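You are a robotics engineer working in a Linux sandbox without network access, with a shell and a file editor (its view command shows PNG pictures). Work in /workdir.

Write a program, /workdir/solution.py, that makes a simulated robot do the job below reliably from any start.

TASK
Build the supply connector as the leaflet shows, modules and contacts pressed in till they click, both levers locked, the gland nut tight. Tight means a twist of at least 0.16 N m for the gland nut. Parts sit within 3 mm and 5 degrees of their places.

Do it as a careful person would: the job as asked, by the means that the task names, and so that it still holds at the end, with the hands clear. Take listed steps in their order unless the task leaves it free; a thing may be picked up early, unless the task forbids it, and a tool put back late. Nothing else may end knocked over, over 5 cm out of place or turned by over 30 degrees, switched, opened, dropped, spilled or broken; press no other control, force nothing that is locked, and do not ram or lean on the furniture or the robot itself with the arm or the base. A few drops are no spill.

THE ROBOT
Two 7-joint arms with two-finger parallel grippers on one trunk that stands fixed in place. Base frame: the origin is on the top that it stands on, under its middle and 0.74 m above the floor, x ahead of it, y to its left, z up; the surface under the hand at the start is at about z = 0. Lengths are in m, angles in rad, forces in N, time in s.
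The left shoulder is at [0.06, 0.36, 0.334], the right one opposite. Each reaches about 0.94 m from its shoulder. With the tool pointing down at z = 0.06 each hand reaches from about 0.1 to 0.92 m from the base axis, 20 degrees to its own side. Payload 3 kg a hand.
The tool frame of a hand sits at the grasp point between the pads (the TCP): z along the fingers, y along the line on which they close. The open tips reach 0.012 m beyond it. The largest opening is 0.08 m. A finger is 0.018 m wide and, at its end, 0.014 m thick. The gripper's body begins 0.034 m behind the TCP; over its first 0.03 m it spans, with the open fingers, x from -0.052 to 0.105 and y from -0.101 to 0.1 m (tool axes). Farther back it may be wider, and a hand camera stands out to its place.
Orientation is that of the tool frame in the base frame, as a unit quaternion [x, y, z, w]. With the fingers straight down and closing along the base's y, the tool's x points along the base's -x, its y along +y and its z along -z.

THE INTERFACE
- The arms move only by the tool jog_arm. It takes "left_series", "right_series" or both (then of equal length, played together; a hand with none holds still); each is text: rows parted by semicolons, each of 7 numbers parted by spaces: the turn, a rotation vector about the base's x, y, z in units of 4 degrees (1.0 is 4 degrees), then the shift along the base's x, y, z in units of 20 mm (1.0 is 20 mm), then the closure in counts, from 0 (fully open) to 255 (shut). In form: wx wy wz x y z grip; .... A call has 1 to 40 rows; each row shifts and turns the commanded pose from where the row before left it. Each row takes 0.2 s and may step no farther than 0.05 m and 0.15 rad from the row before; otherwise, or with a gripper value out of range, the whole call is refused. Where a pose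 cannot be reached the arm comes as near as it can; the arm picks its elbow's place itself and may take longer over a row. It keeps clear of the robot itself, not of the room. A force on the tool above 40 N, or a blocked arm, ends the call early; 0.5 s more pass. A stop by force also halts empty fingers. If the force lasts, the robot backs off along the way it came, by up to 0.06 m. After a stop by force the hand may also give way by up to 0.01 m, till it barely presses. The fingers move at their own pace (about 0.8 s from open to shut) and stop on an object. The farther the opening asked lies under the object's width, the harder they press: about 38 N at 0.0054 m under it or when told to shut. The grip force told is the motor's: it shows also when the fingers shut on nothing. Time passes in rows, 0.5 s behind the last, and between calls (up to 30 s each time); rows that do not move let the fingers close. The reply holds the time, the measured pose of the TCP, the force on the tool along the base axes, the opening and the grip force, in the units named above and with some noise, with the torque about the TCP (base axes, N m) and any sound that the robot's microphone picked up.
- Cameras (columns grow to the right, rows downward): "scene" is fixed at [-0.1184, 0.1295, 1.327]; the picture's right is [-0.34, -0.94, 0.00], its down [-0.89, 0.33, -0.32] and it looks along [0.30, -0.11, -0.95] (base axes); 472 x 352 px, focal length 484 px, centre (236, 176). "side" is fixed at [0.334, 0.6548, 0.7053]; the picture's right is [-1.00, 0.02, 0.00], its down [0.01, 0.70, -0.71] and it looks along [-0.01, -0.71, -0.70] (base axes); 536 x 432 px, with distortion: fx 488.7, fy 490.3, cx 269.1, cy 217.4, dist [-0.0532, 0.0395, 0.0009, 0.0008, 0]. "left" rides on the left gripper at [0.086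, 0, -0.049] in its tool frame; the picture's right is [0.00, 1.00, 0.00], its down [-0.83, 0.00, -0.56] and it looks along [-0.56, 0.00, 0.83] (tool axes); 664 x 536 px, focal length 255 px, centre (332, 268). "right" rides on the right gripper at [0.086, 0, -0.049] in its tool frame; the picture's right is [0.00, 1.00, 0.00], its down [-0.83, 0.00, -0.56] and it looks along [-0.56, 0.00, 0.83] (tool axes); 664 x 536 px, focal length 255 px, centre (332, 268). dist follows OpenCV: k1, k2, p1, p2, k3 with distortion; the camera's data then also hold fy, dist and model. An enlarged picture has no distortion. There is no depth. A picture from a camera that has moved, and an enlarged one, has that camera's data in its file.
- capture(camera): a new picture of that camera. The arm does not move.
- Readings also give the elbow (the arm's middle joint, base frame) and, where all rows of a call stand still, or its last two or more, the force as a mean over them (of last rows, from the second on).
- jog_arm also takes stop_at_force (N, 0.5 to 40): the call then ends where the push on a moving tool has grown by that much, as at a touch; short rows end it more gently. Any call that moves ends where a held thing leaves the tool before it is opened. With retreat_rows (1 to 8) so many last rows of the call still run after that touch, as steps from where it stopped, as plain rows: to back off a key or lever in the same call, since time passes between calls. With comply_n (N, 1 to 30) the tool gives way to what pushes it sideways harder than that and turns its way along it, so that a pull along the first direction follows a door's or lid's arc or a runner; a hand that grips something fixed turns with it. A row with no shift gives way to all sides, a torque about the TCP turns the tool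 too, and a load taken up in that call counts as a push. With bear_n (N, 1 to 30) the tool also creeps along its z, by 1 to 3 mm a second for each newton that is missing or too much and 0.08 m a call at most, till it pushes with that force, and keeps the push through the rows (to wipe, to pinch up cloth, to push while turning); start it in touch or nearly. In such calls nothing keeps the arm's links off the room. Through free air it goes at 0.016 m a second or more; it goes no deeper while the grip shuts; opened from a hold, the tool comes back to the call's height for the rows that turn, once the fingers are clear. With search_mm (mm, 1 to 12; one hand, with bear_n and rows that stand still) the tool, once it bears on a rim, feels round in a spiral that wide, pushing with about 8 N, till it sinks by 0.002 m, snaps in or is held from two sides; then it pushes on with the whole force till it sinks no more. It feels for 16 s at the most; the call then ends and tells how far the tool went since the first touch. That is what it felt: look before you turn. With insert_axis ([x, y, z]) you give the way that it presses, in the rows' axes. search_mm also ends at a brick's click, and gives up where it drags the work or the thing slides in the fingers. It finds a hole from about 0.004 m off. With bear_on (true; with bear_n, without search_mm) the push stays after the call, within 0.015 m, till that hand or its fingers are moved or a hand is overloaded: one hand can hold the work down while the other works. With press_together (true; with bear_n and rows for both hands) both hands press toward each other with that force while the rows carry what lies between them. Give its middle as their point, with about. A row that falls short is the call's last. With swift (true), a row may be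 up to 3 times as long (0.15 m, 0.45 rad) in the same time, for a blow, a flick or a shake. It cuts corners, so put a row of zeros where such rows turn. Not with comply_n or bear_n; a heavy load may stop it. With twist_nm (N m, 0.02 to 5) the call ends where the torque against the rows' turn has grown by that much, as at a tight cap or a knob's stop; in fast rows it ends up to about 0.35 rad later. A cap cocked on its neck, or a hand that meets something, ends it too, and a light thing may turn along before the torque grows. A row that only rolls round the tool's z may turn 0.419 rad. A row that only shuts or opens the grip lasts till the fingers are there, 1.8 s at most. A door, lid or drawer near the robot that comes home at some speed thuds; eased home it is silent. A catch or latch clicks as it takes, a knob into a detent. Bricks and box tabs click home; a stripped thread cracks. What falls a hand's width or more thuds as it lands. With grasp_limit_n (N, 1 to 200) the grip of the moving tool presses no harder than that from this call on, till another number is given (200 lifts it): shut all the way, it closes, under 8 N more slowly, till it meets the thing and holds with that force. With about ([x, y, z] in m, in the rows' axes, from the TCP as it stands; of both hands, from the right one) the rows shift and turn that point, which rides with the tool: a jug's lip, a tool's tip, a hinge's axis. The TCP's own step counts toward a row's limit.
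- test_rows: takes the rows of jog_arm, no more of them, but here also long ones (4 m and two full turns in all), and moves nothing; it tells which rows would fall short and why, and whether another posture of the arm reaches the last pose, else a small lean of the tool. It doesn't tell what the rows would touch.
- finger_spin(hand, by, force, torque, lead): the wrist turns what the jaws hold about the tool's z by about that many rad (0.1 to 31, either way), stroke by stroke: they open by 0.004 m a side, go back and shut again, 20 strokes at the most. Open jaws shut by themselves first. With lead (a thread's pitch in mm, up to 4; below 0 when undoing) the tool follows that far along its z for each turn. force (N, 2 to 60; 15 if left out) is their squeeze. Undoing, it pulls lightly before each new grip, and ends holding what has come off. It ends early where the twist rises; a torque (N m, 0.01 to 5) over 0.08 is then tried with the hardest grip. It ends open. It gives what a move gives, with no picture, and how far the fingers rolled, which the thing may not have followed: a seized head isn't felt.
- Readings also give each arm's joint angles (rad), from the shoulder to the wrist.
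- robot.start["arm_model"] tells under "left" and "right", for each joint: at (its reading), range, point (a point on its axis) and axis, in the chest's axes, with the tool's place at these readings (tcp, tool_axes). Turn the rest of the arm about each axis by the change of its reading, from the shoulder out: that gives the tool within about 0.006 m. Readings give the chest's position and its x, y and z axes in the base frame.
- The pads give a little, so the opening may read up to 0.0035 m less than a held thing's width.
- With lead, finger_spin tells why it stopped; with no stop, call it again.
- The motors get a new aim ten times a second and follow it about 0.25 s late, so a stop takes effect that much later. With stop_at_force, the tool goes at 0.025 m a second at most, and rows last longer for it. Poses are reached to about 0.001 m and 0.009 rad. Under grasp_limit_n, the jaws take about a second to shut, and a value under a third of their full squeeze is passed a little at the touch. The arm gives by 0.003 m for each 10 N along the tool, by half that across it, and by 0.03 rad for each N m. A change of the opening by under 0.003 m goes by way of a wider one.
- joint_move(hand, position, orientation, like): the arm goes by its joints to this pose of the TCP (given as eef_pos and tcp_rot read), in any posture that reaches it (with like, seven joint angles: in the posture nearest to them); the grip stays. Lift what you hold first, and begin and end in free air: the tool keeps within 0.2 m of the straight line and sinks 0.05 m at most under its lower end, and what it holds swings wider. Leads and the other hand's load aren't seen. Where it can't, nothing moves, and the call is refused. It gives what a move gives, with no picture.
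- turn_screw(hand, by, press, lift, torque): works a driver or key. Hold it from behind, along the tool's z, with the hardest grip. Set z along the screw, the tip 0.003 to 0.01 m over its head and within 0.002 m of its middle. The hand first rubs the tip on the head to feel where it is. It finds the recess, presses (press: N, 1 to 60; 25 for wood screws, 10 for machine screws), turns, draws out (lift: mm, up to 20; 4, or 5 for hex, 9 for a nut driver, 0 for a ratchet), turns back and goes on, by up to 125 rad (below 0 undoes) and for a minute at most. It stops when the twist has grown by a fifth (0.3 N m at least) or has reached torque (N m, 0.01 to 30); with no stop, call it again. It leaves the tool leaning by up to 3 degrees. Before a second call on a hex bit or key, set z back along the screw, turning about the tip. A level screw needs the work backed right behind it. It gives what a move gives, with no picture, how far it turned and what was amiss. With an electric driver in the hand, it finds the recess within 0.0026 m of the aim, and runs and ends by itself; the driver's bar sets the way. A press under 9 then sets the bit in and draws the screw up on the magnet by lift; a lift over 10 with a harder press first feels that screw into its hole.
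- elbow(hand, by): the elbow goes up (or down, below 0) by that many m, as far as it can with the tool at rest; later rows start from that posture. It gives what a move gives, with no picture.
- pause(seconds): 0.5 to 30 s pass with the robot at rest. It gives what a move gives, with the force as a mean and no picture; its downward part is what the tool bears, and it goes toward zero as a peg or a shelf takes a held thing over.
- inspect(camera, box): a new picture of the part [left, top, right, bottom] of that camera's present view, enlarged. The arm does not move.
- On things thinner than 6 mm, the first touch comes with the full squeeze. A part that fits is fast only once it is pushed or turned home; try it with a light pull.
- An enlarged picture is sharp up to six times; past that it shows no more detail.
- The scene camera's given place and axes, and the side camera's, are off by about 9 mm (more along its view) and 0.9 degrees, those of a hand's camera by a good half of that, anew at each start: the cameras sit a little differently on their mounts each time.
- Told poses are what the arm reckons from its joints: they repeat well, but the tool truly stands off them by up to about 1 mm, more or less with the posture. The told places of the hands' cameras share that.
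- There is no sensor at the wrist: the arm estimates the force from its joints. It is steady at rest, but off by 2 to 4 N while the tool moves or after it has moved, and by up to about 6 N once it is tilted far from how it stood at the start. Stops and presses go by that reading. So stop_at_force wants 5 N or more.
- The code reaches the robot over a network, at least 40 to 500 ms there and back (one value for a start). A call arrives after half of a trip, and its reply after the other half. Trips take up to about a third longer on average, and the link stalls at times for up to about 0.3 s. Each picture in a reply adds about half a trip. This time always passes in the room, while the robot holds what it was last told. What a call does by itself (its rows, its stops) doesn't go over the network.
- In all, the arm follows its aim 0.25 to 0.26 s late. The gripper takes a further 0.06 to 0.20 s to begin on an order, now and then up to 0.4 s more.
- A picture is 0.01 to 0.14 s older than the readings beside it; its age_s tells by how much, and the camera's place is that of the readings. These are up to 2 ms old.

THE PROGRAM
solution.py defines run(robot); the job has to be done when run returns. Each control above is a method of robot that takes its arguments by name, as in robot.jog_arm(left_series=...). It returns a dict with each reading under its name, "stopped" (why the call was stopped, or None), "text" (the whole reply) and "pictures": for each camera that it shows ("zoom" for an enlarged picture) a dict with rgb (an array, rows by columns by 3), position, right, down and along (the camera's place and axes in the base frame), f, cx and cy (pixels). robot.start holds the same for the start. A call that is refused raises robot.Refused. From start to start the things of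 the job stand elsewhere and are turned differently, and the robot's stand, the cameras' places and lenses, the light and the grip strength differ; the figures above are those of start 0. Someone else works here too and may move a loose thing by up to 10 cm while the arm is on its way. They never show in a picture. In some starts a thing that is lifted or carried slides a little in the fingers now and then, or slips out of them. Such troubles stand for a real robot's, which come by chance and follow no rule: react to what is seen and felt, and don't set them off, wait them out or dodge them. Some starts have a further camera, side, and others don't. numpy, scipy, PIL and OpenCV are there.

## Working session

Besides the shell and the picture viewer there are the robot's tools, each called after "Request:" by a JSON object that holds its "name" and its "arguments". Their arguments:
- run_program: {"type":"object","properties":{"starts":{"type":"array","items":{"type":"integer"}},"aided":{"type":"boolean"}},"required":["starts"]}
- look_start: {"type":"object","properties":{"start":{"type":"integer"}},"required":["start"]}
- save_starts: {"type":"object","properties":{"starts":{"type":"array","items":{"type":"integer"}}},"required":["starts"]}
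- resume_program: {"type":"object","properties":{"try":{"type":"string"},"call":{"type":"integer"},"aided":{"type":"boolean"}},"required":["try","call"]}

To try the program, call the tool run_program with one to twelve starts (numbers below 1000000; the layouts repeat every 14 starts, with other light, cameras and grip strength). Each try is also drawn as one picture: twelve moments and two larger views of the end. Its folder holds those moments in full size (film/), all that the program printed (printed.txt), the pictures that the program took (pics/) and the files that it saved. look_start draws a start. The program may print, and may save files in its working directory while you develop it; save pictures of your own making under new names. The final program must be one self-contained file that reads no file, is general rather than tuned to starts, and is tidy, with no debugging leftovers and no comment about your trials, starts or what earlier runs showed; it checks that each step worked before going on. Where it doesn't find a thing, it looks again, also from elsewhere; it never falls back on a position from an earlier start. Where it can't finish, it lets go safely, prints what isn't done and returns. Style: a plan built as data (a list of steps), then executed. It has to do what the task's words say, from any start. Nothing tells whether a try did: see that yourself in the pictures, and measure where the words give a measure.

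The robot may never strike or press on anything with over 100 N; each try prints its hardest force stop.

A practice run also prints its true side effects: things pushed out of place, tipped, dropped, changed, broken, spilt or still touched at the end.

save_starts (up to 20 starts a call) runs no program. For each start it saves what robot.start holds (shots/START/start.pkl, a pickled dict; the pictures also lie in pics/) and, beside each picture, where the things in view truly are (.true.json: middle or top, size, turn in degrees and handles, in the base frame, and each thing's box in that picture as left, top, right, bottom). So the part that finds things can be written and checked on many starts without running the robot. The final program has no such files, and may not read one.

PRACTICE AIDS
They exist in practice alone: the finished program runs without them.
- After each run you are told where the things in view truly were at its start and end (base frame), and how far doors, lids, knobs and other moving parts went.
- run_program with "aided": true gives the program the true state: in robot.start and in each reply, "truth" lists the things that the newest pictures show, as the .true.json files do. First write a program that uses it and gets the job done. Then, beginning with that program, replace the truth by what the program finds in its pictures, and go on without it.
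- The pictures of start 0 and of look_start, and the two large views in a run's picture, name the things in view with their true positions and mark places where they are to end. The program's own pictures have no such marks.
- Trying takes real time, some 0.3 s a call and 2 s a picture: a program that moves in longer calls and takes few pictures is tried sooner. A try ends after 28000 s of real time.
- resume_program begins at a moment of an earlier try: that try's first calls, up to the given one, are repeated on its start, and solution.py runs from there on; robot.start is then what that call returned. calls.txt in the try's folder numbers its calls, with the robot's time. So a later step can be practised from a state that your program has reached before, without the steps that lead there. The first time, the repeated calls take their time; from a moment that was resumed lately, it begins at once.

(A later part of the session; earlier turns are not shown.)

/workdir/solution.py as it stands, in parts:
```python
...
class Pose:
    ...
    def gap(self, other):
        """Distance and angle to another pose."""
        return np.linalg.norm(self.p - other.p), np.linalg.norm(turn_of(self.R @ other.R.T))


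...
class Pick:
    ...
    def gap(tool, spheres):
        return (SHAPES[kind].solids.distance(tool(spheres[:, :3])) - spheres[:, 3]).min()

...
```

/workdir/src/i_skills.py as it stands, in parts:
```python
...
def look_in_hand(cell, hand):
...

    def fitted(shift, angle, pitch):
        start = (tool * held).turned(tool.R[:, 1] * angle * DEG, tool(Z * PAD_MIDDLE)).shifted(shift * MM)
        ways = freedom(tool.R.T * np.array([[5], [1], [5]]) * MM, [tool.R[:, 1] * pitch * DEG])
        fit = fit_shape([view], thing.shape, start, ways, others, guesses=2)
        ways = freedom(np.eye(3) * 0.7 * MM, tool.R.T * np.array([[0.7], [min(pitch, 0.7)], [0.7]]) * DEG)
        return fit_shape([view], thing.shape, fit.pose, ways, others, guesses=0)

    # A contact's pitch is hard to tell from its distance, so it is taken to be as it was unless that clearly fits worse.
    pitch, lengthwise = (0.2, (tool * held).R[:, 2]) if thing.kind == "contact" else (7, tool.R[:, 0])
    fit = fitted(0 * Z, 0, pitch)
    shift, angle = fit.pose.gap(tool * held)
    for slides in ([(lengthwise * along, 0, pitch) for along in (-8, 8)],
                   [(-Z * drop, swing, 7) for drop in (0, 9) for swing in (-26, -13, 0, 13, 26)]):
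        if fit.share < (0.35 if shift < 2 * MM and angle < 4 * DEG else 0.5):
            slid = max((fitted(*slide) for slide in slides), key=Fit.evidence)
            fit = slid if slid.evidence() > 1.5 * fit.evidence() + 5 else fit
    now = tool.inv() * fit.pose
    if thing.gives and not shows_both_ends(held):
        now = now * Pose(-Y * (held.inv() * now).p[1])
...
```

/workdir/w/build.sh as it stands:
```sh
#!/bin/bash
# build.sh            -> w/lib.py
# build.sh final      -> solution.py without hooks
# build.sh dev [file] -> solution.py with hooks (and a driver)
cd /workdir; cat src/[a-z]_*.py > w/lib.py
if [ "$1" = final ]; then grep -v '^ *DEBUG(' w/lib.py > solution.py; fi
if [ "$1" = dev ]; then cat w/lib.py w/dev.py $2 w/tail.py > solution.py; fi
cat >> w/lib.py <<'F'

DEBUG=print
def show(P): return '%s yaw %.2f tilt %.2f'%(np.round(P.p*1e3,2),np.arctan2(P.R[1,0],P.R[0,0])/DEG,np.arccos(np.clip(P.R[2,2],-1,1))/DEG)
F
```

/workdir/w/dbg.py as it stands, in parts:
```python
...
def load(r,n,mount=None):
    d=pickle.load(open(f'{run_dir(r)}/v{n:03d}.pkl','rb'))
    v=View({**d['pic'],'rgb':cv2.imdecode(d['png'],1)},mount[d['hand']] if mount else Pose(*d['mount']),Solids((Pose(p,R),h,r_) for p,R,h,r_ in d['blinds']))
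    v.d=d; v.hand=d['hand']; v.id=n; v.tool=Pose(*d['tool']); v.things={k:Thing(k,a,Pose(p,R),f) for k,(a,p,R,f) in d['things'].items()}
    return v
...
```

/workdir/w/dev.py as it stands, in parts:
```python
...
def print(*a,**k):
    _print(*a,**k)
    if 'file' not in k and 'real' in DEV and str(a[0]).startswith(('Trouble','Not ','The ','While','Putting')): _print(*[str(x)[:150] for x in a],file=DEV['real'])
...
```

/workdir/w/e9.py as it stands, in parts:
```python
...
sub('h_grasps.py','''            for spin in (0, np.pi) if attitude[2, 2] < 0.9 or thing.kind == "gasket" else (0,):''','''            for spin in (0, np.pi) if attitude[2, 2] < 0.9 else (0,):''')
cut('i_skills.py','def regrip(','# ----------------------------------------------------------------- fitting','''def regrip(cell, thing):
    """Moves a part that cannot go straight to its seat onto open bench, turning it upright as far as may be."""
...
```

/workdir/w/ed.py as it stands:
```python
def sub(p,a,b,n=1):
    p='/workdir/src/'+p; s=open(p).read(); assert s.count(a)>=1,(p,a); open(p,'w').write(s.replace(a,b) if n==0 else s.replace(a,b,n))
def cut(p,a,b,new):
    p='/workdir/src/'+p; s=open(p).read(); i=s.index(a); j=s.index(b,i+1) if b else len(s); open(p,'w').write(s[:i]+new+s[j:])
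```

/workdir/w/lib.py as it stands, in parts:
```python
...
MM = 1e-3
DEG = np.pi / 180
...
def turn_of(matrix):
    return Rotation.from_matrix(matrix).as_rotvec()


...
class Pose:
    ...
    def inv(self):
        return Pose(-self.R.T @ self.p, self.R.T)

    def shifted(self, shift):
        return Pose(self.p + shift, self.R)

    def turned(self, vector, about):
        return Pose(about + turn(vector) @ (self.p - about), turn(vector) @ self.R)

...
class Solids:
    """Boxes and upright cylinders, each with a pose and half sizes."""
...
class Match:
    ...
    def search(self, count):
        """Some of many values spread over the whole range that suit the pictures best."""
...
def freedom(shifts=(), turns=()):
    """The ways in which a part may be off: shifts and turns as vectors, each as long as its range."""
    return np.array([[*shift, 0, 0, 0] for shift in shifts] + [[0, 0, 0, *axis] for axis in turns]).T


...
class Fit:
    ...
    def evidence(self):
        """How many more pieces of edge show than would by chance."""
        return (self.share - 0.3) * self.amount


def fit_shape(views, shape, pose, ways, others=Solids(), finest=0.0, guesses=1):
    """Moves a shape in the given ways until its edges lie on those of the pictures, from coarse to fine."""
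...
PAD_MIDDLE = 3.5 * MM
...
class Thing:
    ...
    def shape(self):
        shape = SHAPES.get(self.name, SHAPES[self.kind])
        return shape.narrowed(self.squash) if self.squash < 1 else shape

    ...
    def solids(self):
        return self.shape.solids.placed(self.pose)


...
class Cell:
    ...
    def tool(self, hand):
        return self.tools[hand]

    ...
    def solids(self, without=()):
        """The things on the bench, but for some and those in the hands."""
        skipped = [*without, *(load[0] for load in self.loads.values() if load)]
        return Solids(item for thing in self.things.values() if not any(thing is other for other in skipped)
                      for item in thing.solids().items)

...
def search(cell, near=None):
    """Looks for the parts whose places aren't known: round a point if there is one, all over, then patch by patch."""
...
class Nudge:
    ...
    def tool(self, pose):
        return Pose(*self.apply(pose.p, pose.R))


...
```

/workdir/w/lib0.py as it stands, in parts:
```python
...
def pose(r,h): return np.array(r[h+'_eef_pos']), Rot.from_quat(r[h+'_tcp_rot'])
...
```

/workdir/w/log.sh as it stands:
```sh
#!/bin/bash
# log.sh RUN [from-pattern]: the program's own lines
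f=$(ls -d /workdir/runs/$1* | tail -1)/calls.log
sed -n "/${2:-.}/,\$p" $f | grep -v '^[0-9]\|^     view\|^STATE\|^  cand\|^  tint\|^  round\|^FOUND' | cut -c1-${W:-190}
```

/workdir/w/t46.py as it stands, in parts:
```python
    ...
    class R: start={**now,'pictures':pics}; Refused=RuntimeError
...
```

```bash
cd /workdir/w; cat t72.py; W=200 ./log.sh 061_start86 | tail -60; python t72.py 061_start86 139 140 142
```

```text
from dbg import *
import sys
r=sys.argv[1]; ims=[]
for n in map(int,sys.argv[2:]):
    v=load(r,n); name,p,R=v.d['load']; th=v.things[name]
    others=sum((t.solids() for k,t in v.things.items() if k!=name),Solids())
    ims.append(label(overlay(v,[(th.shape,v.tool*Pose(p,R))],others),'%d %s'%(n,(p*1e3).round(1))))
grid(ims,4,.6)
pick black module ('left', '[ 0.   -8.18 34.25] yaw -90.00 tilt 130.00', 46, np.float64(8.7), Nudge(skew=0.0, offset=0.0, leeway=0.0))
pick black module ('left', '[ 0.   -7.75 29.68] yaw -90.00 tilt 140.00', 46, np.float64(6.5), Nudge(skew=0.0, offset=0.0, leeway=0.0))
pick black module ('right', '[ 0.   -7.75 29.68] yaw -90.00 tilt 140.00', 46, np.float64(7.0), Nudge(skew=0.0, offset=0.0, leeway=0.0))
held black module moved [ 5.  -0.3 -4.3] [-0.  -0.6  0.1] 0.78 70
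    examined 4 level [451.72 263.95   9.11] yaw -29.91 tilt 90.00 0.67 askew [451.72 263.93   9.16] yaw -29.87 tilt 90.14 0.67 426
pick black module ('left', '[ 0.    7.75 29.68] yaw 90.00 tilt 140.00', 46, np.float64(6.5), Nudge(skew=0.0, offset=0.0, leeway=0.0))
loose black module [469.72 295.68  10.07] yaw -29.79 tilt 90.00 moved [-0.2  0.1  1. ] 0.73 103
gripped 29.8 [-0.2707 -0.62   -0.0163]
held black module moved [-1.4 -0.   0. ] [0.2 0.  0.1] 0.77 68
held black module moved [-0.1 -0.1 -1.5] [  0.  -13.5   0.1] 0.68 97
host frame [255.28 -80.28  39.98] yaw -0.07 tilt 0.00 moved [ 0.3 -0.3 -0. ] 0.66 281
held black module moved [ 0.2  0.1 -0.1] [-0.2  0.  -0.3] 0.69 106
host frame [255.07 -80.26  39.76] yaw -0.07 tilt 0.00 moved [ 0.1 -0.3 -0.2] 0.64 281
in [ 0.2 -0.6 14. ] [-0.1  1.1 -0.3] lift 2.3
search [-2.   0.7 14.2] [0.4 1.2 0.2] 6, -1.7]
right_torque: [0.19, -0.05, 0.45]
right_opening: 0.0
right_grasp_force: 29.1
right_joint angles: [0.007, -0.449, -0.003, 1.595, -0.005, 1.004, 0.002]
right_elbow: [-0.0021, -0.3612, 0.6551]
chest position: [0.0, 0.0001, 0.3339]
chest axes: [[1.0, 0.0, 0.0], [0.0, 1.0, 0.0], [0.0, 0.0, 1.0]]
held black module moved [-0.1  0.1  0. ] [-0.1  0.  -0.4] 0.70 107
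host frame [254.66 -79.96  40.06] yaw 0.06 tilt 0.00 moved [-0.3  0.   0.1] 0.68 275
held black module moved [-0. -0. -0.] [-0.2  0.  -0.2] 0.70 106
host frame [254.8  -80.04  40.06] yaw 0.03 tilt 0.00 moved [-0.2 -0.   0.1] 0.67 278
in [ 0.1 -0.3 13.5] [ 0.  -0.4  0.1] lift 2.3
search [-1.4  1.2 13.6] [ 0.4  0.3 -0.3] 04, -0.47]
right_torque: [0.14, 0.0, 0.43]
right_opening: 0.0
right_grasp_force: 28.3
right_joint angles: [0.007, -0.449, -0.003, 1.595, -0.005, 1.004, 0.002]
right_elbow: [-0.0021, -0.3612, 0.6551]
chest position: [0.0, 0.0001, 0.3339]
chest axes: [[1.0, 0.0, 0.0], [0.0, 1.0, 0.0], [0.0, 0.0, 1.0]]

Trouble with the black module in the frame: the black module does not go in
pick black module ('left', '[ 0.   0.  30.5] yaw 90.00 tilt 180.00', 46, np.float64(1.4), Nudge(skew=0.0, offset=0.0, leeway=0.0))
pick black module ('left', '[ 0.   0.  30.5] yaw 90.00 tilt 180.00', 46, np.float64(1.2), Nudge(skew=0.0, offset=0.0, leeway=0.0))
pick black module ('left', '[ 0.   0.  30.5] yaw 90.00 tilt 180.00', 46, np.float64(1.3), Nudge(skew=0.0, offset=0.0, leeway=0.0))
pick black module ('left', '[ 0.   0.  30.5] yaw 90.00 tilt 180.00', 46, np.float64(1.2), Nudge(skew=0.0, offset=0.0, leeway=0.0))
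held black module moved [-0.2  0.   0.1] [0.2 0.  0.4] 0.72 106
===== the black module in the frame 1 step 8 cpu 167 rss 511
pick black module ('left', '[ 0.   0.  30.5] yaw 90.00 tilt 180.00', 46, np.float64(1.3), Nudge(skew=0.0, offset=0.0, leeway=0.0))
loose black module [465.24 279.03   0.21] yaw 89.88 tilt 0.00 moved [ 5.2 -1.   0.2] 0.67 119

Trouble with the black module in the frame: the black module has shifted
===== the black module in the frame 2 step 8 cpu 168 rss 511
pick black module ('left', '[ 0.   0.  30.5] yaw -90.00 tilt 180.00', 46, np.float64(1.7), Nudge(skew=0.0, offset=0.0, leeway=0.0))
loose black module [465.24 279.3   -0.05] yaw -90.15 tilt 0.00 moved [ 0.   0.3 -0.3] 0.67 119
gripped 29.8 [ 0.0579 -0.1955 -0.0525]
held black module moved [ 0.1 -0.2 -0.2] [-0.1 -0.1 -0.2] 0.76 121
held black module moved [ 0.1 -0.  -0. ] [ 0.2 -0.   0.1] 0.72 121
host frame [254.58 -79.93  40.1 ] yaw 0.05 tilt 0.00 moved [-0.4  0.1  0.1] 0.61 410
held black module moved [ 0.3  0.  -0.1] [-0.1  0.1 -0.2] 0.69 104
host frame [254.55 -80.02  39.94] yaw 0.01 tilt 0.00 moved [-0.4 -0.  -0.1] 0.57 372
in [ 0.3 -0.4  4.2] [ 1.1  1.3 -0.7] lift 0.0
push 22 [ 0.5 -0.7  0.2] [1.  0.9 0.4] 1
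The connector is built.
END
```

View /workdir/w/v.png

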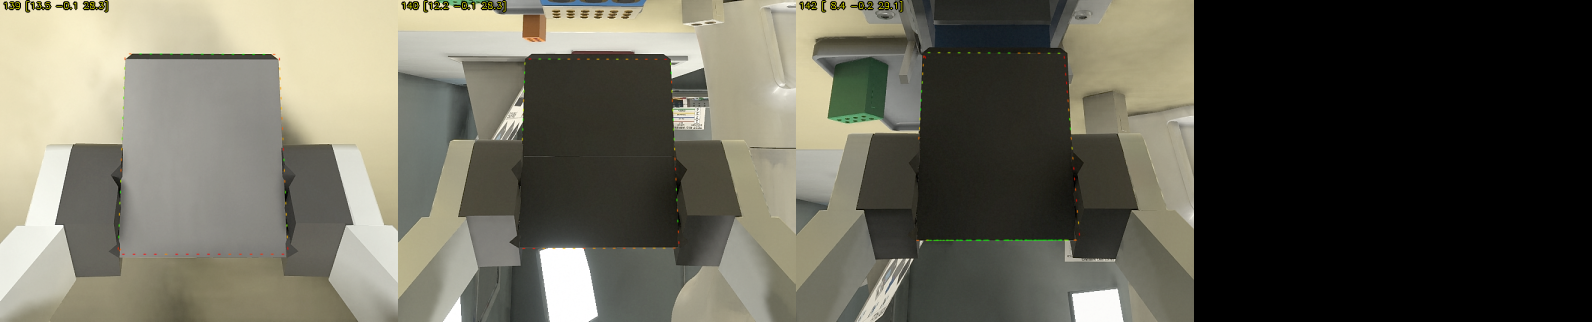

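```bash
cd /workdir/w; cat dbg.py | head -60; cat ../src/d_sight.py
```

```text
import cv2, numpy as np, json, glob, pickle
from lib import *
def overlay(view, items, others=None, gamma=0.7, zoom=1):
    g=(255*(view.rgb[...,::-1]/255.)**gamma).astype(np.uint8)
    g=cv2.resize(g,None,fx=zoom,fy=zoom,interpolation=cv2.INTER_CUBIC) if zoom!=1 else g.copy()
    for shape,pose in items:
        m=Marks(view,shape,pose,others or Solids(),0)
        sup=Match([m],[np.eye(6)]).support(np.zeros(6)) if len(m.weight) else []
        for p,a,s in zip(m.pixels,m.across,sup):
            t=a[::-1]*[1,-1]*2; p=(p+.5)*zoom-.5
            cv2.line(g,tuple(np.round((p-t)*16).astype(int)),tuple(np.round((p+t)*16).astype(int)),(0,int(255*min(1,s*1.5)),int(255*min(1,2*(1-s)))),1,cv2.LINE_AA,4)
    return g
def grid(ims,cols=3,scale=1.0,out='/workdir/w/v.png'):
    ims=[cv2.resize(i,None,fx=scale,fy=scale,interpolation=cv2.INTER_AREA) if scale!=1 else i for i in ims]
    h=max(i.shape[0] for i in ims); w=max(i.shape[1] for i in ims)
    ims=[cv2.copyMakeBorder(i,0,h-i.shape[0],0,w-i.shape[1],0) for i in ims]
    while len(ims)%cols: ims.append(ims[0]*0)
    cv2.imwrite(out,np.vstack([np.hstack(ims[i:i+cols]) for i in range(0,len(ims),cols)]))
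def label(im,t,at=(4,14)):
    cv2.putText(im,t,at,0,.5,(0,0,0),3); cv2.putText(im,t,at,0,.5,(0,255,255),1); return im
def old(n):
    import meas
    c=meas.L(n); R=c['R']
    return View(dict(position=c['t'],right=R[:,0],down=R[:,1],along=R[:,2],f=c['f'],cx=c['cx'],cy=c['cy'],rgb=c['rgb']))
def show(P): return '%s yaw %.2f tilt %.2f'%(np.round(P.p*1e3,2),np.arctan2(P.R[1,0],P.R[0,0])/DEG,np.arccos(np.clip(P.R[2,2],-1,1))/DEG)
def run_dir(r): return sorted(glob.glob(f'/workdir/runs/{r}*'))[-1] if not str(r).startswith('/') else r
def load(r,n,mount=None):
    d=pickle.load(open(f'{run_dir(r)}/v{n:03d}.pkl','rb'))
    v=View({**d['pic'],'rgb':cv2.imdecode(d['png'],1)},mount[d['hand']] if mount else Pose(*d['mount']),Solids((Pose(p,R),h,r_) for p,R,h,r_ in d['blinds']))
    v.d=d; v.hand=d['hand']; v.id=n; v.tool=Pose(*d['tool']); v.things={k:Thing(k,a,Pose(p,R),f) for k,(a,p,R,f) in d['things'].items()}
    return v
def count(r): return len(glob.glob(run_dir(r)+'/v*.pkl'))
np.set_printoptions(precision=4,suppress=True,linewidth=200)
def mounts(r): return {h:Pose(*m) for h,m in pickle.load(open('/workdir/w/mounts.pkl','rb'))[run_dir(r)].items()}
def rect(v,P,ur,vr,s=0.2,step=10,gamma=.7):
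    "plane z=0 of pose P; u along P.x, v along P.y; mm"
    u,w=np.meshgrid(np.arange(*ur,s),np.arange(*vr,s)); px=v.project(P(np.stack([u,w,0*u],-1)*MM)).astype(np.float32)
    g=cv2.remap(np.ascontiguousarray(v.rgb[...,::-1]),px,None,cv2.INTER_CUBIC); g=(255*(g/255.)**gamma).astype(np.uint8); o=g.copy()
    for a in range(-1000,1000,step):
        x=int(round((a-ur[0])/s)); y=int(round((a-vr[0])/s)); cv2.line(o,(x,0),(x,len(g)),(0,255,255)); cv2.line(o,(0,y),(g.shape[1],y),(0,255,255))
    g=cv2.addWeighted(g,.8,o,.2,0)
    for a in range(-1000,1000,step):
        x=int(round((a-ur[0])/s)); y=int(round((a-vr[0])/s)); cv2.putText(g,str(a),(x+1,10),0,.33,(0,255,255)); cv2.putText(g,str(a),(0,y-1),0,.33,(0,255,255))
    return g


# ------------------------------------------------------------------- sight

class View:
    """A picture with the pose of its camera (axes: right, down, along) and what hides parts of it."""

    def __init__(self, picture, mount=None, blinds=None):
        axes = np.array([picture[key] for key in ("right", "down", "along")], float).T
        self.told = Pose(picture["position"], Rotation.from_matrix(axes).as_matrix())
        self.pose = self.told * (mount or Pose())
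        self.rgb = np.ascontiguousarray(picture["rgb"])
        self.f, self.centre = picture["f"], np.array([picture["cx"], picture["cy"]]) - 0.5
        self.size = np.array(self.rgb.shape[1::-1])
        self.blinds = blinds or Solids()
        self.levels = {}

    def project(self, points):
        local = (np.asarray(points) - self.pose.p) @ self.pose.R
        return local[..., :2] / np.maximum(local[..., 2:], 1e-3) * self.f + self.centre

    def rays(self, pixels):
        flat = (np.asarray(pixels, float) - self.centre) / self.f
        return np.concatenate([flat, np.ones_like(flat[..., :1])], -1) @ self.pose.R.T

    def holds(self, points, border=2):
        pixels = self.project(points)
        return ((pixels >= border) & (pixels < self.size - 1 - border)).all(-1)

    def pixel_size(self, point):
        return max((point - self.pose.p) @ self.pose.R[:, 2], 0.02) / self.f

    def sample(self, pixels, level=0):
        """Colours at an array of pixels, from the picture shrunk to a half so many times."""
        if level not in self.levels:
            image = cv2.GaussianBlur(self.rgb, (0, 0), 0.6)
            for _ in range(level):
                image = cv2.pyrDown(image)
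            self.levels[level] = image
        if not pixels.size:
            return np.zeros(pixels.shape[:-1] + (3,))
        image, grid = self.levels[level], pixels.reshape(len(pixels), -1, 2) / 2 ** level
        low, high = (np.clip(corner, 0, np.subtract(image.shape[1::-1], 1)).astype(int)
                     for corner in (grid.min((0, 1)), grid.max((0, 1)) + 1))
        patch = image[low[1]:high[1] + 1, low[0]:high[0] + 1].astype(np.float32)
        colours = cv2.remap(patch, (grid - low).astype(np.float32), None, cv2.INTER_LINEAR,
                            borderMode=cv2.BORDER_REPLICATE)
        return colours.reshape(pixels.shape[:-1] + (3,))


class Marks:
    """Short pieces of a shape's edges in one view, each with the picture's edges beside it.

    Offsets across a piece count in steps of `step` pixels. `slope` tells how far
    each piece moves when the shape shifts (three numbers) and turns about its middle (three more).
    """
    STEPS = 12
    FINEST = 0.18 * MM

    def __init__(self, view, shape, pose, others, reach):
        middle = pose(shape.middle)
        pixel = view.pixel_size(middle)
        least = max(1.0, self.FINEST / pixel)
        self.step = max(least, reach / pixel / (self.STEPS - 2))
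        self.coarseness = self.step / least
        lines = pose(shape.lines(pose.inv()(view.pose.p)))
        lengths = np.linalg.norm(np.diff(view.project(lines), axis=1)[:, 0], axis=1) * (
            ((lines - view.pose.p) @ view.pose.R[:, 2]).min(1) > 0.01)
        piece = np.clip(shape.radius / pixel / 8, 4 * self.step, 12 * self.step)
        counts = np.minimum(np.ceil(lengths / piece), 60).astype(int)
        self.line = np.repeat(np.arange(len(lines)), counts)
        share = (np.arange(counts.sum()) - (np.cumsum(counts) - counts)[self.line] + 0.5) / counts[self.line]
        span = (lines[:, 1] - lines[:, 0])[self.line]
        points = lines[self.line, 0] + span * share[:, None]
        screens = shape.solids.placed(pose) + (others + view.blinds).near_line(view.pose.p, middle, shape.radius)
        seen = view.holds(points, 3 * self.step)
        self.total = max(len(points), 1)
        seen[seen] = ~screens.hide(points[seen] + unit(view.pose.p - points[seen]) * 1.5 * MM, view.pose.p)
        self.line, self.points, span = self.line[seen], points[seen], (span / counts[self.line, None])[seen]
        self.pixels = view.project(self.points)
        along = view.project(self.points + span / 2) - view.project(self.points - span / 2)
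        self.weight = np.minimum(np.linalg.norm(along, axis=1) / piece, 1)
        self.across = unit(along)[:, ::-1] * [1, -1]
        local = (self.points - view.pose.p) @ view.pose.R
        outward = np.c_[self.across, -(self.across * local[:, :2]).sum(1) / local[:, 2]]
        push = outward * view.f / self.step / local[:, 2:] @ view.pose.R.T
        self.slope = np.c_[push, np.cross(self.points - middle, push)]
        self.strength, self.offset = self.edges_beside(view, along)

    def edges_beside(self, view, along):
        """Strength (0 to 1) and exact offset of the edge at each step across each piece."""
        offsets = np.arange(-self.STEPS - 2, self.STEPS + 3)
        grid = (self.pixels[:, None, None] + np.linspace(-0.4, 0.4, 7)[:, None, None] * along[:, None, None]
                + offsets[:, None] * self.step * self.across[:, None, None])
        colours = view.sample(grid, int(np.log2(self.step) + 0.3))
        change = (colours[:, :, 2:] - colours[:, :, :-2]) / (colours[:, :, 1:-1].mean((1, 3), keepdims=True) + 40)
        contrast = np.linalg.norm(change.mean(1), axis=2)
        doubt = np.linalg.norm(change.std(1), axis=2)[:, 1:-1] + 0.02
        before, peak, after = contrast[:, :-2], contrast[:, 1:-1], contrast[:, 2:]
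        strength = (peak > before) * (peak >= after) * peak ** 2 / (peak ** 2 + (1.5 * doubt) ** 2)
        shift = 0.5 * (after - before) / np.maximum(2 * peak - before - after, 1e-6)
        return strength, offsets[2:-2] + np.clip(shift, -0.5, 0.5)


class Match:
    """The marks of several views as functions of a few common unknowns, each of the order of one."""

    def __init__(self, marks, freedoms):
        self.slope = np.concatenate([m.slope @ freedom for m, freedom in zip(marks, freedoms)])
        self.strength, self.offset, self.weight = (
            np.concatenate([getattr(m, key) for m in marks]) for key in ("strength", "offset", "weight"))

    def nearness(self, moved, blur):
        return self.strength * np.exp(-0.5 * ((self.offset - moved[:, None]) / blur) ** 2)

    def support(self, values, blur=0.8):
        """For each mark, how well an edge of the picture lies on it (0 to 1)."""
        return self.nearness(self.slope @ values, blur).max(1)

    def search(self, count):
        """Some of many values spread over the whole range that suit the pictures best."""
        steps = np.arange(-Marks.STEPS - 1, Marks.STEPS + 1.1, 0.5)
        table = np.stack([self.nearness(np.full(len(self.weight), s), 1.0).max(1) for s in steps], 1)
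        table = (table * self.weight[:, None]).astype(np.float32)
        values = np.random.default_rng(0).uniform(-1, 1, (1000 * self.slope.shape[1], self.slope.shape[1]))
        values[0] = 0
        columns = np.clip(values @ self.slope.T * 2 + len(steps) / 2, 0, len(steps) - 1).astype(int)
        scores = table[np.arange(len(table)), columns].sum(1)
        return values[np.argsort(-scores)[:count]]

    def refine(self, values, blurs=(1.5, 1.2, 1.0, 0.8, 0.7, 0.7)):
        for blur in blurs:
            near = self.nearness(self.slope @ values, blur) ** 2
            aim = (near * self.offset).sum(1) / (near.sum(1) + 1e-12)
            weight = self.weight * near.sum(1) / (near.sum(1) + 0.05) / blur ** 2
            normal = self.slope.T @ (self.slope * weight[:, None]) + np.eye(len(values))
            values = np.linalg.solve(normal, self.slope.T @ (weight * aim))
        return values

    def best(self, count):
        """The best values that differ from each other, at most so many."""
        found = sorted(map(self.refine, self.search(4 * count)), key=lambda values: -self.support(values) @ self.weight)
        kept = []
        for values in found:
            if all(np.abs(self.slope @ (values - other)).mean() > 0.5 for other in kept):
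                kept.append(values)
        return kept[:count]


def freedom(shifts=(), turns=()):
    """The ways in which a part may be off: shifts and turns as vectors, each as long as its range."""
    return np.array([[*shift, 0, 0, 0] for shift in shifts] + [[0, 0, 0, *axis] for axis in turns]).T


def on_the_level(reach, yaw):
    return freedom([X * reach, Y * reach], [Z * yaw])


def moved(pose, shape, twist):
    return pose.turned(twist[3:], pose(shape.middle)).shifted(twist[:3])


@dataclass
class Fit:
    pose: Pose
    share: float        # of the edges that should show, how much does
    amount: float       # how many pieces of edge should show

    def evidence(self):
        """How many more pieces of edge show than would by chance."""
        return (self.share - 0.3) * self.amount


def fit_shape(views, shape, pose, ways, others=Solids(), finest=0.0, guesses=1):
    """Moves a shape in the given ways until its edges lie on those of the pictures, from coarse to fine."""
    reach = 1.2 * np.linalg.norm(np.r_[ways[:3], ways[3:] * shape.radius], axis=0).max()
    marks = [Marks(view, shape, pose, others, reach) for view in views]
    if sum(m.weight.sum() for m in marks) < 2:
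        return Fit(pose, 0.0, 0.0)
    match = Match(marks, [ways] * len(marks))
    coarseness = max(m.coarseness for m in marks)
    if guesses:
        fits = [fit_shape(views, shape, moved(pose, shape, ways @ values), ways / 3, others, finest, int(coarseness > 3))
                for values in match.best(guesses)]
        return max(fits, key=lambda fit: fit.share)
    values = match.refine(np.zeros(ways.shape[1]))
    pose = moved(pose, shape, ways @ values)
    if coarseness > 1 and reach > finest:
        return fit_shape(views, shape, pose, ways / 3, others, finest, 0)
    return Fit(pose, match.support(values) @ match.weight / match.weight.sum(), match.weight.sum())


def any_way(reach, angle):
    return freedom(np.eye(3) * reach, np.eye(3) * angle)


def fit_mount(views, poses, points):
    """How a camera sits on its hand and where a level thing stands, from where it seems to be in some views."""
    seen = [view.project(pose(points)) for view, pose in zip(views, poses)]
    spread = np.r_[4 * MM, 4 * MM, 8 * MM, [0.5 * DEG] * 3, 0.02, 0.02, 0.15 * MM, 0.1]

    def unpacked(values):
        shift, angles, place, yaw = np.split(values * spread, (3, 6, 9))
        heading = np.arctan2(*poses[0].R[1::-1, 0])
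        return Pose(shift, turn(angles)), Pose(poses[0].p * [1, 1, 0] + place, rot(Z, heading + yaw[0]))

    def errors(values):
        mount, pose = unpacked(values)
        for view in views:
            view.pose = view.told * mount
        return np.concatenate([values] + [(view.project(pose(points)) - pixels).ravel()
                                          * view.pixel_size(pose.p) / (0.3 * MM) for view, pixels in zip(views, seen)])

    values = least_squares(errors, np.zeros(len(spread))).x
    return *unpacked(values), np.abs(errors(values)[len(spread):]).max() * 0.3 * MM
```

```bash
cd /workdir/w; cat > t90.py <<'E'
from dbg import *
import sys
r=sys.argv[1]
for n in map(int,sys.argv[2:]):
    v=load(r,n); name,p,R=v.d['load']; thing=v.things[name]; held=Pose(p,R); tool=v.tool
    others=sum((t.solids() for k,t in v.things.items() if k!=name),Solids())
    def fitted(shift, angle, pitch):
        start = (tool * held).turned(tool.R[:, 1] * angle * DEG, tool(Z * PAD_MIDDLE)).shifted(shift * MM)
        ways = freedom(tool.R.T * np.array([[5], [1], [5]]) * MM, [tool.R[:, 1] * pitch * DEG])
        fit = fit_shape([v], thing.shape, start, ways, others, guesses=2)
        ways = freedom(np.eye(3) * 0.7 * MM, tool.R.T * np.array([[0.7], [min(pitch, 0.7)], [0.7]]) * DEG)
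        return fit_shape([v], thing.shape, fit.pose, ways, others, guesses=0)
    for a,pt in ((0,.2),(0,2),(0,7),(13,.2),(-13,.2)):
        f=fitted(0*Z,a,pt); now=tool.inv()*f.pose
        print(n,a,pt,((now(thing.shape.middle) - held(thing.shape.middle)) * 1e3).round(1), (turn_of(now.R @ held.R.T) / DEG).round(1), "%.2f %d ev %.1f" % (f.share, f.amount,f.evidence()))
E
python t90.py 061_start86 139 140 142
```

```text
139 0 0.2 [-1.3 -0.   0. ] [0.2 0.  0.1] 0.76 68 ev 31.5
139 0 2 [-1.3 -0.   0.1] [0.2 0.4 0.1] 0.77 68 ev 31.9
139 0 7 [-1.4 -0.   0. ] [0.2 0.  0.1] 0.77 68 ev 31.8
139 13 0.2 [-0.8  0.1  2.4] [-0.  12.9 -0.1] 0.45 68 ev 10.3
139 -13 0.2 [-1.1 -0.1 -1.9] [  0.3 -13.4   0.1] 0.64 106 ev 35.8
140 0 0.2 [-0.3  0.1  0.3] [-0.1  0.  -0.2] 0.62 57 ev 18.5
140 0 2 [ 2.  -0.4 -1.1] [-0.2 -2.4  0. ] 0.60 59 ev 17.7
140 0 7 [-0.1 -0.1 -1.5] [  0.  -13.5   0.1] 0.68 97 ev 36.6
140 13 0.2 [ 6.5  0.8 -2.4] [ 0.  12.9  0.9] 0.51 67 ev 14.1
140 -13 0.2 [ 2.6  0.3 -2.9] [ -0.  -13.4  -0.1] 0.62 106 ev 33.8
142 0 0.2 [ 0.1  0.1 -0.1] [-0.2  0.  -0.3] 0.70 106 ev 42.3
142 0 2 [ 0.2  0.1 -0.1] [-0.2  0.  -0.3] 0.69 106 ev 41.9
142 0 7 [ 0.2  0.1 -0.1] [-0.2  0.  -0.3] 0.69 106 ev 42.0
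142 13 0.2 [-0.1  0.2  1.8] [-0.3 13.  -0.5] 0.72 67 ev 28.2
142 -13 0.2 [1.2 0.2 0.3] [ -0.1 -12.9  -0.3] 0.30 110 ev -0.4
```

```bash
cd /workdir/w; cat dev.py; cat > t91.py <<'E'
from dbg import *
import sys,os,re
for r in sorted(glob.glob('/workdir/runs/0[4-6]*')):
    if not os.path.exists(r+'/calls.log'): continue
    last=None
    for l in open(r+'/calls.log'):
        m=re.search(r'view (\d+)',l)
        if m: last=int(m.group(1))
        m=re.match(r'.*held (.*) moved \[(.*)\] \[(.*)\] ([\d.]+) (\d+)',l)
        if m:
            a=np.linalg.norm(list(map(float,m.group(3).split())))
            if a>5: print(os.path.basename(r),last,l.strip()[:120])
E
python t91.py | head -80
```

```text
# ===== development hooks =====
import pickle, time, traceback, sys
np.set_printoptions(precision=4,suppress=True,linewidth=200)
def short(r): return ' | '.join(l for l in r['text'].split('\n') if not l.startswith(('left_','right_','chest','clock','left joints allow','right joints allow')))
def show(P): return '%s yaw %.2f tilt %.2f'%(np.round(P.p*1e3,2),np.arctan2(P.R[1,0],P.R[0,0])/DEG,np.arccos(np.clip(P.R[2,2],-1,1))/DEG)
DEBUG=print
DEV=dict(n=0,calls=0,log=open('calls.log','w'),tag='',truth={})
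def gaps(cell,h,q):
    c=arm_spheres(link_frames(h,q)); T=tool_frames(h,q); o=HANDS[1-HANDS.index(h)]; oc=arm_spheres(link_frames(o,cell.joints(o)))
    f=lambda a:'%d@%d'%(a.min()*1e3,a.argmin()); out=''
    for nm,S in (('feet',FEET),('stand',STAND)):
        d=S.distance(c)-LINK_RADII
        out+=' %s links %s hand %s'%(nm,[f(d[:,LINK_OF==k].min(1)) for k in range(2,6)],f((S.distance(carried(HAND_SPHERES,*T))-HAND_SPHERES[:,3]).min(1)))
    g=lambda i,j:f(sphere_gap(c[:,LINK_OF==i],LINK_RADII[LINK_OF==i],c[:,LINK_OF==j],LINK_RADII[LINK_OF==j]))
    return out+' other '+f(sphere_gap(c[:,LINK_OF>0],LINK_RADII[LINK_OF>0],oc,LINK_RADII))+' self %s'%{(i,j):g(i,j) for i,j in ((0,5),(0,6),(1,4),(1,5),(1,6),(2,6),(4,6))}+' room '+f(joint_room(q))
_ask=Cell.ask
def ask(self,control,**k):
    DEV['calls']+=1
    h=k.get('hand') or k.get('camera') or ('left' if 'left_series' in k else 'right')
    try: r=_ask(self,control,**k)
    except Exception as e:
        print('EXC',DEV['calls'],control,e,file=DEV['log'],flush=True); DEV['calls']-=1
        if control=='joint_move': print('EXC from',self.joints(h).tolist(),'to',np.round(k['like'],3).tolist(),gaps(self,h,np.linspace(self.joints(h),k['like'],30)),file=DEV['log'],flush=True)
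        raise
    o={a:(len(b.split(';')) if a.endswith('series') else b) for a,b in k.items() if a not in('position','orientation','like','hand','camera')}
    if h in HANDS:
        print(DEV['calls'],'t=%.1f'%r['clock'],control,h,o,'p',np.round(self.tool(h).p*1e3,1),'F',r[h+'_contact_force'],'open %.1f'%(r[h+'_opening']*1e3),'g',r[h+'_grasp_force'],('q %s drift %.2f'%(r[h+'_joint angles'],np.abs(self.joints(h)-k['like']).max()) if control=='joint_move' else ''),'' if control in('inspect','capture') else short(r),file=DEV['log'],flush=True)
    if r.get('truth'): DEV['truth']=r['truth']
    return r
Cell.ask=ask
_look=Cell.look
def look(self,hand,box=None):
    v=_look(self,hand,box); DEV['n']+=1; v.id=DEV['n']
    pic=self.now['pictures'][hand if box is None else 'zoom']
    pickle.dump(dict(png=cv2.imencode('.png',v.rgb)[1],pic={a:b for a,b in pic.items() if a!='rgb'},hand=hand,mount=(self.mounts[hand].p,self.mounts[hand].R),
        blinds=[(p.p,p.R,h,r) for p,h,r in v.blinds.items],tool=(self.tool(hand).p,self.tool(hand).R),opening=self.opening(hand),call=DEV['calls'],truth=self.now.get('truth'),
        things={n:(t.kind,t.pose.p,t.pose.R,t.fitted) for n,t in self.things.items()},
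        load=self.loads[hand] and (self.loads[hand][0].name,self.loads[hand][1].p,self.loads[hand][1].R),caller=[f.name for f in traceback.extract_stack()[-5:-1]]),open('v%03d.pkl'%DEV['n'],'wb'))
    print('     view',DEV['n'],file=DEV['log'],flush=True)
    return v
Cell.look=look
def dump(cell,tag):
    d={k:v for k,v in cell.__dict__.items() if k not in('robot','now')}
    def enc(x):
        if isinstance(x,Pose): return ('Pose',x.p,x.R)
        if isinstance(x,Thing): return ('Thing',{k:enc(v) for k,v in x.__dict__.items()})
        if isinstance(x,dict): return {k:enc(v) for k,v in x.items()}
        if isinstance(x,tuple): return ('tuple',[enc(v) for v in x])
        return x
    pickle.dump((enc(d),DEV['calls'],DEV['n'],{k:v for k,v in cell.now.items() if k!='pictures'},cell.robot.start['pictures']),open(f's{tag}.pkl','wb')); _print('STATE',tag,'call',DEV['calls'])
def restore(robot,path):
    d,DEV['calls'],DEV['n'],now,pics=pickle.load(open(path,'rb'))
    def dec(x):
        if isinstance(x,dict): return {k:dec(v) for k,v in x.items()}
        if isinstance(x,tuple):
            if x[0]=='Pose': return Pose(x[1],x[2])
            if x[0]=='Thing': return Thing(**dec(x[1]))
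            return tuple(dec(v) for v in x[1])
        return x
    robot.start.update({**now,**robot.start,'pictures':pics})
    cell=Cell(robot); cell.__dict__.update(dec(d))
    for h,l in cell.loads.items():
        if l: cell.loads[h]=cell.things[l[0].name],l[1]
    return cell
def from_truth(cell,robot):
    LAY=pickle.load(open('/workdir/w/layouts.pkl','rb'))
    for k,L in LAY.items():
        c=[t['centre'] for t in robot.start['truth'] if t['name']=='connector leaflet'][0]
        a,p,R=L['leaflet']
        if np.linalg.norm((p+R@[.0965,0,0]-c)[:2])<.003: break
    print('layout',k)
    for n,(a,p,R) in L.items():
        n={'contact':'first contact','contact2':'second contact'}.get(n,n); cell.things[n]=Thing(n,a,Pose(p,R),a in('housing','leaflet'))
    cell.searching=False; cell.set_housing(cell.housing)
def checkpoint(cell,step):
    n=[s.title for s in PLAN].index(step.title)
    dump(cell,'%d_%d'%(n,cell.tries)); import resource; return 'step %d cpu %d rss %d'%(n,time.process_time(),resource.getrusage(0).ru_maxrss/1024)
_print=print
def print(*a,**k):
    _print(*a,**k)
    if 'file' not in k and 'real' in DEV and str(a[0]).startswith(('Trouble','Not ','The ','While','Putting')): _print(*[str(x)[:150] for x in a],file=DEV['real'])
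DEBUG=_print
040_start57 98 held white module moved [4.6 0.4 4.9] [-0.  29.3  0. ] 0.59 89
040_start65 103 held white module moved [ 8.3 -0.6  3.6] [ 0.  33.1  0.1] 0.65 81
040_start68 85 held green module moved [ 4.3 -0.1  6.3] [-0.6 33.   0.2] 0.62 97
041_start76 61 held beige module moved [ 0.7 -0.  -0.4] [ 0.  -5.9  0.1] 0.80 77
041_start76 113 held gasket moved [1.9 1.6 3.1] [ 0.3 -8.8 -0.3] 0.29 257
041_start80 100 held first contact moved [-3.9 -0.1  2.5] [ 0.3  6.7 -0. ] 0.52 56
041_start80 101 held first contact moved [ 4.9  0.2 -3.4] [ 0.1 -8.3  0. ] 0.49 61
041_start80 103 held first contact moved [-5.6 -0.2  3.9] [-0.   8.5  0. ] 0.42 56
041_start80 105 held first contact moved [ 1.4  0.1 -1.8] [  0.2 -10.5   0. ] 0.46 60
041_start82 96 held first contact moved [-5.7 -0.1  3.8] [ 0.1  8.7 -0. ] 0.43 56
041_start82 98 held first contact moved [ 5.8  0.  -3.9] [-0.  -8.5  0. ] 0.48 61
041_start82 103 held second contact moved [-3.4 -0.5  2.1] [-0.3  8.9  0. ] 0.47 49
041_start82 106 held second contact moved [ 5.8 -0.1 -3.6] [  0.5 -10.2  -0. ] 0.45 50
041_start82 146 held gasket moved [ 3.8 -1.3 14.5] [-0.2 23.6 -0. ] 0.31 69
041_start82 156 held gasket moved [11.4 -0.6 17.7] [ 0.1 27.3  0.1] 0.32 102
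041_start82 158 held gasket moved [13.2  0.2  8. ] [-0.3 15.7  0.1] 0.38 105
041_start82 174 held gasket moved [  2.4   0.6 -11.2] [ -0.3 -47.6  -0. ] 0.55 242
041_start82 183 held gasket moved [ 2.2  0.  -9.9] [-0.1 26.2  0. ] 0.24 5
041_start82 189 held gasket moved [0.3 1.4 3.5] [-0.2  9.9 -0.7] 0.29 179
048_start88 126 held gasket moved [ 5.  -0.3  8.9] [ 0.  24.5  0. ] 0.77 106
048_start88 132 held gasket moved [4.2 0.5 8.9] [ 0.1 24.5 -0.7] 0.57 104
048_start88 138 held gasket moved [ 5.  -0.2  9.1] [-0.3 24.8 -0.3] 0.78 108
048_start88 144 held gasket moved [4.3 0.7 9.3] [ 0.2 24.5 -0.3] 0.78 107
048_start88 150 held gasket moved [ 7.6  0.5 16.3] [ 0.1 25.9 -0. ] 0.46 35
048_start88 156 held gasket moved [0.5 0.6 6.3] [ 0.  10.1  0.1] 0.61 179
048_start89 110 held gasket moved [ 17.3  -1.3 -12.9] [0.1 9.7 0.1] 0.76 197
048_start93 101 held second contact moved [-6.  -1.1 -5.6] [  0.2 -27.9  -0.1] 0.39 48
048_start93 102 held second contact moved [-0.2  0.1 -3.1] [ 0.2 12.8 -0.1] 0.42 46
048_start93 119 held second contact moved [-1.1  0.5  2.3] [-0.1 -7.   0.1] 0.42 43
048_start93 127 held second contact moved [-0.1  0.3 -1.8] [-0.4  6.4  0.7] 0.51 43
048_start93 131 held second contact moved [ 0.9 -0.3 -2.4] [-0.   5.4  0. ] 0.65 43
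050_start88 126 held gasket moved [ 2.9  0.1 15.3] [ 0.6 25.   0.1] 0.40 84
051_start88 133 held gasket moved [ 0.6 -0.1  1.2] [ 1.   6.9 -0.3] 0.55 163
051_start88 134 held gasket moved [ 1.  -0.7  1. ] [-0.   6.7  0.2] 0.60 133
051_start88 135 held gasket moved [-0.   0.7 10. ] [-0.2  6.   0.3] 0.53 79
053_start104 140 held gasket moved [-3.2 -0.2  2. ] [ 0.3 29.  -0. ] 0.60 209
053_start104 141 held gasket moved [ 0.   1.  -2.4] [-0.1  8.2  0.1] 0.95 119
053_start109 62 held blue module moved [-1.8  0.   1.6] [0.4 6.8 0.3] 0.74 107
053_start109 107 held gasket moved [ 15.9  -1.  -12.1] [0.7 9.1 0.1] 0.73 199
056_start109 107 held gasket moved [ 16.   -1.1 -12.7] [0.5 9.3 0.2] 0.72 199
058_start100 125 held hood moved [-4.  -0.9  9. ] [  0.1 -35.9   0.1] 0.15 187
060_start109 67 held blue module moved [-1.7 -0.3  1.5] [0.  6.6 0.5] 0.69 116
060_start109 114 held gasket moved [ 14.4   0.6 -12.7] [0.1 9.  0.3] 0.72 195
061_start86 140 held black module moved [-0.1 -0.1 -1.5] [  0.  -13.5   0.1] 0.68 97
```

```bash
cd /workdir/w; python t90.py 040_start57 98;  python t90.py 040_start68 85; python t90.py 041_start76 61; python t90.py 053_start109 62; python t90.py 060_start109 67 114
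```

```text
98 0 0.2 [-0.  0.  0.] [-0.  -0.1  0. ] 0.50 115 ev 22.6
98 0 2 [-0.1  0.   0. ] [-0.  -0.1 -0. ] 0.50 114 ev 22.5
98 0 7 [-0.  0.  0.] [-0. -0. -0.] 0.50 114 ev 22.4
98 13 0.2 [-1.2  0.   0.3] [ 0.1 13.   0.4] 0.27 104 ev -2.7
98 -13 0.2 [ 1.   0.1 -0.6] [  0.1 -13.1   0.2] 0.28 129 ev -2.3
85 0 0.2 [ 0.3 -0.1 -0.2] [0.1 0.1 0.4] 0.49 133 ev 25.2
85 0 2 [ 0.1 -0.1  0. ] [-0.1  2.8  0.4] 0.47 131 ev 22.2
85 0 7 [ 0.4 -0.1 -0.2] [-0.   0.1  0.2] 0.49 133 ev 25.5
85 13 0.2 [0.7 0.1 3.6] [-0.7 12.8 -0.5] 0.34 120 ev 4.7
85 -13 0.2 [ 0.4 -0.3 -0.9] [ -0.  -13.1  -0.1] 0.31 136 ev 1.8
61 0 0.2 [-0.1  0.   0.1] [-0.1 -0.  -0.1] 0.69 75 ev 29.3
61 0 2 [ 0.7  0.  -0.4] [ 0.  -5.5  0.1] 0.80 76 ev 38.5
61 0 7 [ 0.7 -0.  -0.4] [ 0.  -5.9  0.1] 0.80 77 ev 38.8
61 13 0.2 [-2.2  0.2  0.4] [-0.1 13.  -0.1] 0.57 88 ev 23.5
61 -13 0.2 [ 0.9  0.1 -1. ] [ -0.1 -12.9  -0.2] 0.67 76 ev 28.4
62 0 0.2 [ 0.1  0.1 -0.3] [ 0.1  0.2 -0.4] 0.68 116 ev 43.9
62 0 2 [ 0.   0.1 -0.3] [ 0.1  0.3 -0.3] 0.68 115 ev 43.8
62 0 7 [-1.8  0.   1.6] [0.4 6.8 0.3] 0.74 107 ev 46.7
62 13 0.2 [-2.6  0.2  2.8] [ 0.3 12.9 -0. ] 0.66 73 ev 26.9
62 -13 0.2 [-2.9  0.6 -2.1] [ -0.3 -12.7  -0.6] 0.30 142 ev -0.4
67 0 0.2 [ 0.1 -0.3 -0.4] [-0.4  0.3 -0.3] 0.65 120 ev 42.0
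67 0 2 [ 0.1 -0.3 -0.4] [-0.4  0.3 -0.3] 0.66 120 ev 43.0
67 0 7 [-1.7 -0.3  1.5] [0.  6.6 0.5] 0.69 116 ev 45.4
67 13 0.2 [-2.6 -0.3  2.7] [-0.1 13.   0.3] 0.58 84 ev 23.3
67 -13 0.2 [-0.2 -0.2 -4.1] [ -0.6 -13.1  -0.3] 0.32 143 ev 2.6
114 0 0.2 [-1.9  0.1 -0.3] [-0.   0.1  0.1] 0.55 227 ev 57.8
114 0 2 [-1.7  0.1 -0.4] [0.  0.2 0.2] 0.55 229 ev 56.6
114 0 7 [ 14.4   0.6 -12.7] [0.1 9.  0.3] 0.72 195 ev 81.5
114 13 0.2 [-4.4  0.3 -0.8] [ 0.1 13.   0.2] 0.43 206 ev 25.8
114 -13 0.2 [-7.2  0.   3. ] [ -0.2 -13.   -0.1] 0.33 268 ev 7.2
```

```bash
cd /workdir/w; grep -a -E "^(held|in |push|search \[|Trouble|=====|loose|gripped|     view)" ../runs/053_start109/calls.log | grep -a -A14 -B6 "held blue module moved \[-1.8" | cut -c1-150; echo; grep -a -E "^(held|in |push|search \[|Trouble|=====|loose|gripped|     view)" ../runs/041_start76/calls.log | grep -a -A14 -B6 "held beige module moved \[ 0.7" | cut -c1-150
```

```text
push 22 [-0.4 -0.7  1.3] [-1.9 -2.2  0.9] 1
===== the blue module in the frame 0 step 7 cpu 73 rss 495
     view 61
loose blue module [ 86.8  149.75   0.18] yaw 53.25 tilt 0.00 moved [-1.2 -0.5  0.2] 0.66 139
gripped 29.4 [ 0.1732 -0.4118  0.6358]
     view 62
held blue module moved [-1.8  0.   1.6] [0.4 6.8 0.3] 0.74 107
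     view 63
held blue module moved [-0.1  0.2 -0. ] [ 0.1 -0.1  0.1] 0.69 116
     view 64
     view 65
held blue module moved [ 0.2 -0.1 -0.1] [ 0.1 -0.   0.2] 0.67 116
     view 66
in [-0.4 -0.5  5.2] [-2.1  1.8  0.7] lift 0.0
push 22 [-0.5 -0.5  2.9] [-4.   0.6  0.5] 0
push 29 [-0.9 -0.2 -0.6] [-1.3  2.8  2.1] 1
===== the black module in the frame 0 step 8 cpu 75 rss 495
     view 67
loose black module [147.44 194.71   0.65] yaw 89.62 tilt 0.00 moved [-1.2 -0.9  0.7] 0.84 119
gripped 29.8 [0.4591 0.1981 0.2673]
     view 68

     view 59
loose beige module [359.01  69.01   8.77] yaw -64.79 tilt 90.00 moved [ 0.1  0.  -0.4] 0.64 101
gripped 29.5 [ 0.029  -0.1705 -0.0491]
     view 60
held beige module moved [ 0.6 -0.3 -0.1] [0.2 1.5 0.1] 0.61 83
     view 61
held beige module moved [ 0.7 -0.  -0.4] [ 0.  -5.9  0.1] 0.80 77
     view 62
     view 63
held beige module moved [-0.  0.  0.] [-0.  -0.1 -0.1] 0.66 84
     view 64
in [-0.6 -0.   5.1] [-3.5 -1.5  8.5] lift 2.3
     view 65
push 22 [ 0.2 -0.3 -0.9] [-1.1 -1.3  1.4] 1
===== the blue module in the frame 0 step 7 cpu 74
     view 66
loose blue module [ 71.02 -49.08   0.84] yaw -78.40 tilt 0.00 moved [ 0.7 -0.1  0.8] 0.84 139
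gripped 29.5 [ 0.6495 -0.1544  0.3137]
     view 67
held blue module moved [ 0.5 -0.4 -0.2] [ 0.  -0.2  0.1] 0.75 151
     view 68
```

```bash
cd /workdir/w; python - <<'E'
from ed import *
sub('i_skills.py','''    # A contact's pitch is hard to tell from its distance, so it is taken to be as it was unless that clearly fits worse.
    pitch, lengthwise = (0.2, (tool * held).R[:, 2]) if thing.kind == "contact" else (7, tool.R[:, 0])
    fit = fitted(0 * Z, 0, pitch)
''','''    # The pitch of a contact or of a part seen face on hardly shows: it counts as unchanged unless that fits clearly worse.
    pitch, lengthwise = (0.2, (tool * held).R[:, 2]) if thing.kind == "contact" else (7, tool.R[:, 0])
    fit = fitted(0 * Z, 0, pitch)
    if not thing.gives and fit.pose.gap(tool * held)[1] > 4 * DEG:
        steady = fitted(0 * Z, 0, 0.2)
        fit = steady if steady.share > fit.share - 0.13 else fit
''')
E
./build.sh dev; cd ..; python -c "import ast;ast.parse(open('solution.py').read())"
```

```text
(no output)
```

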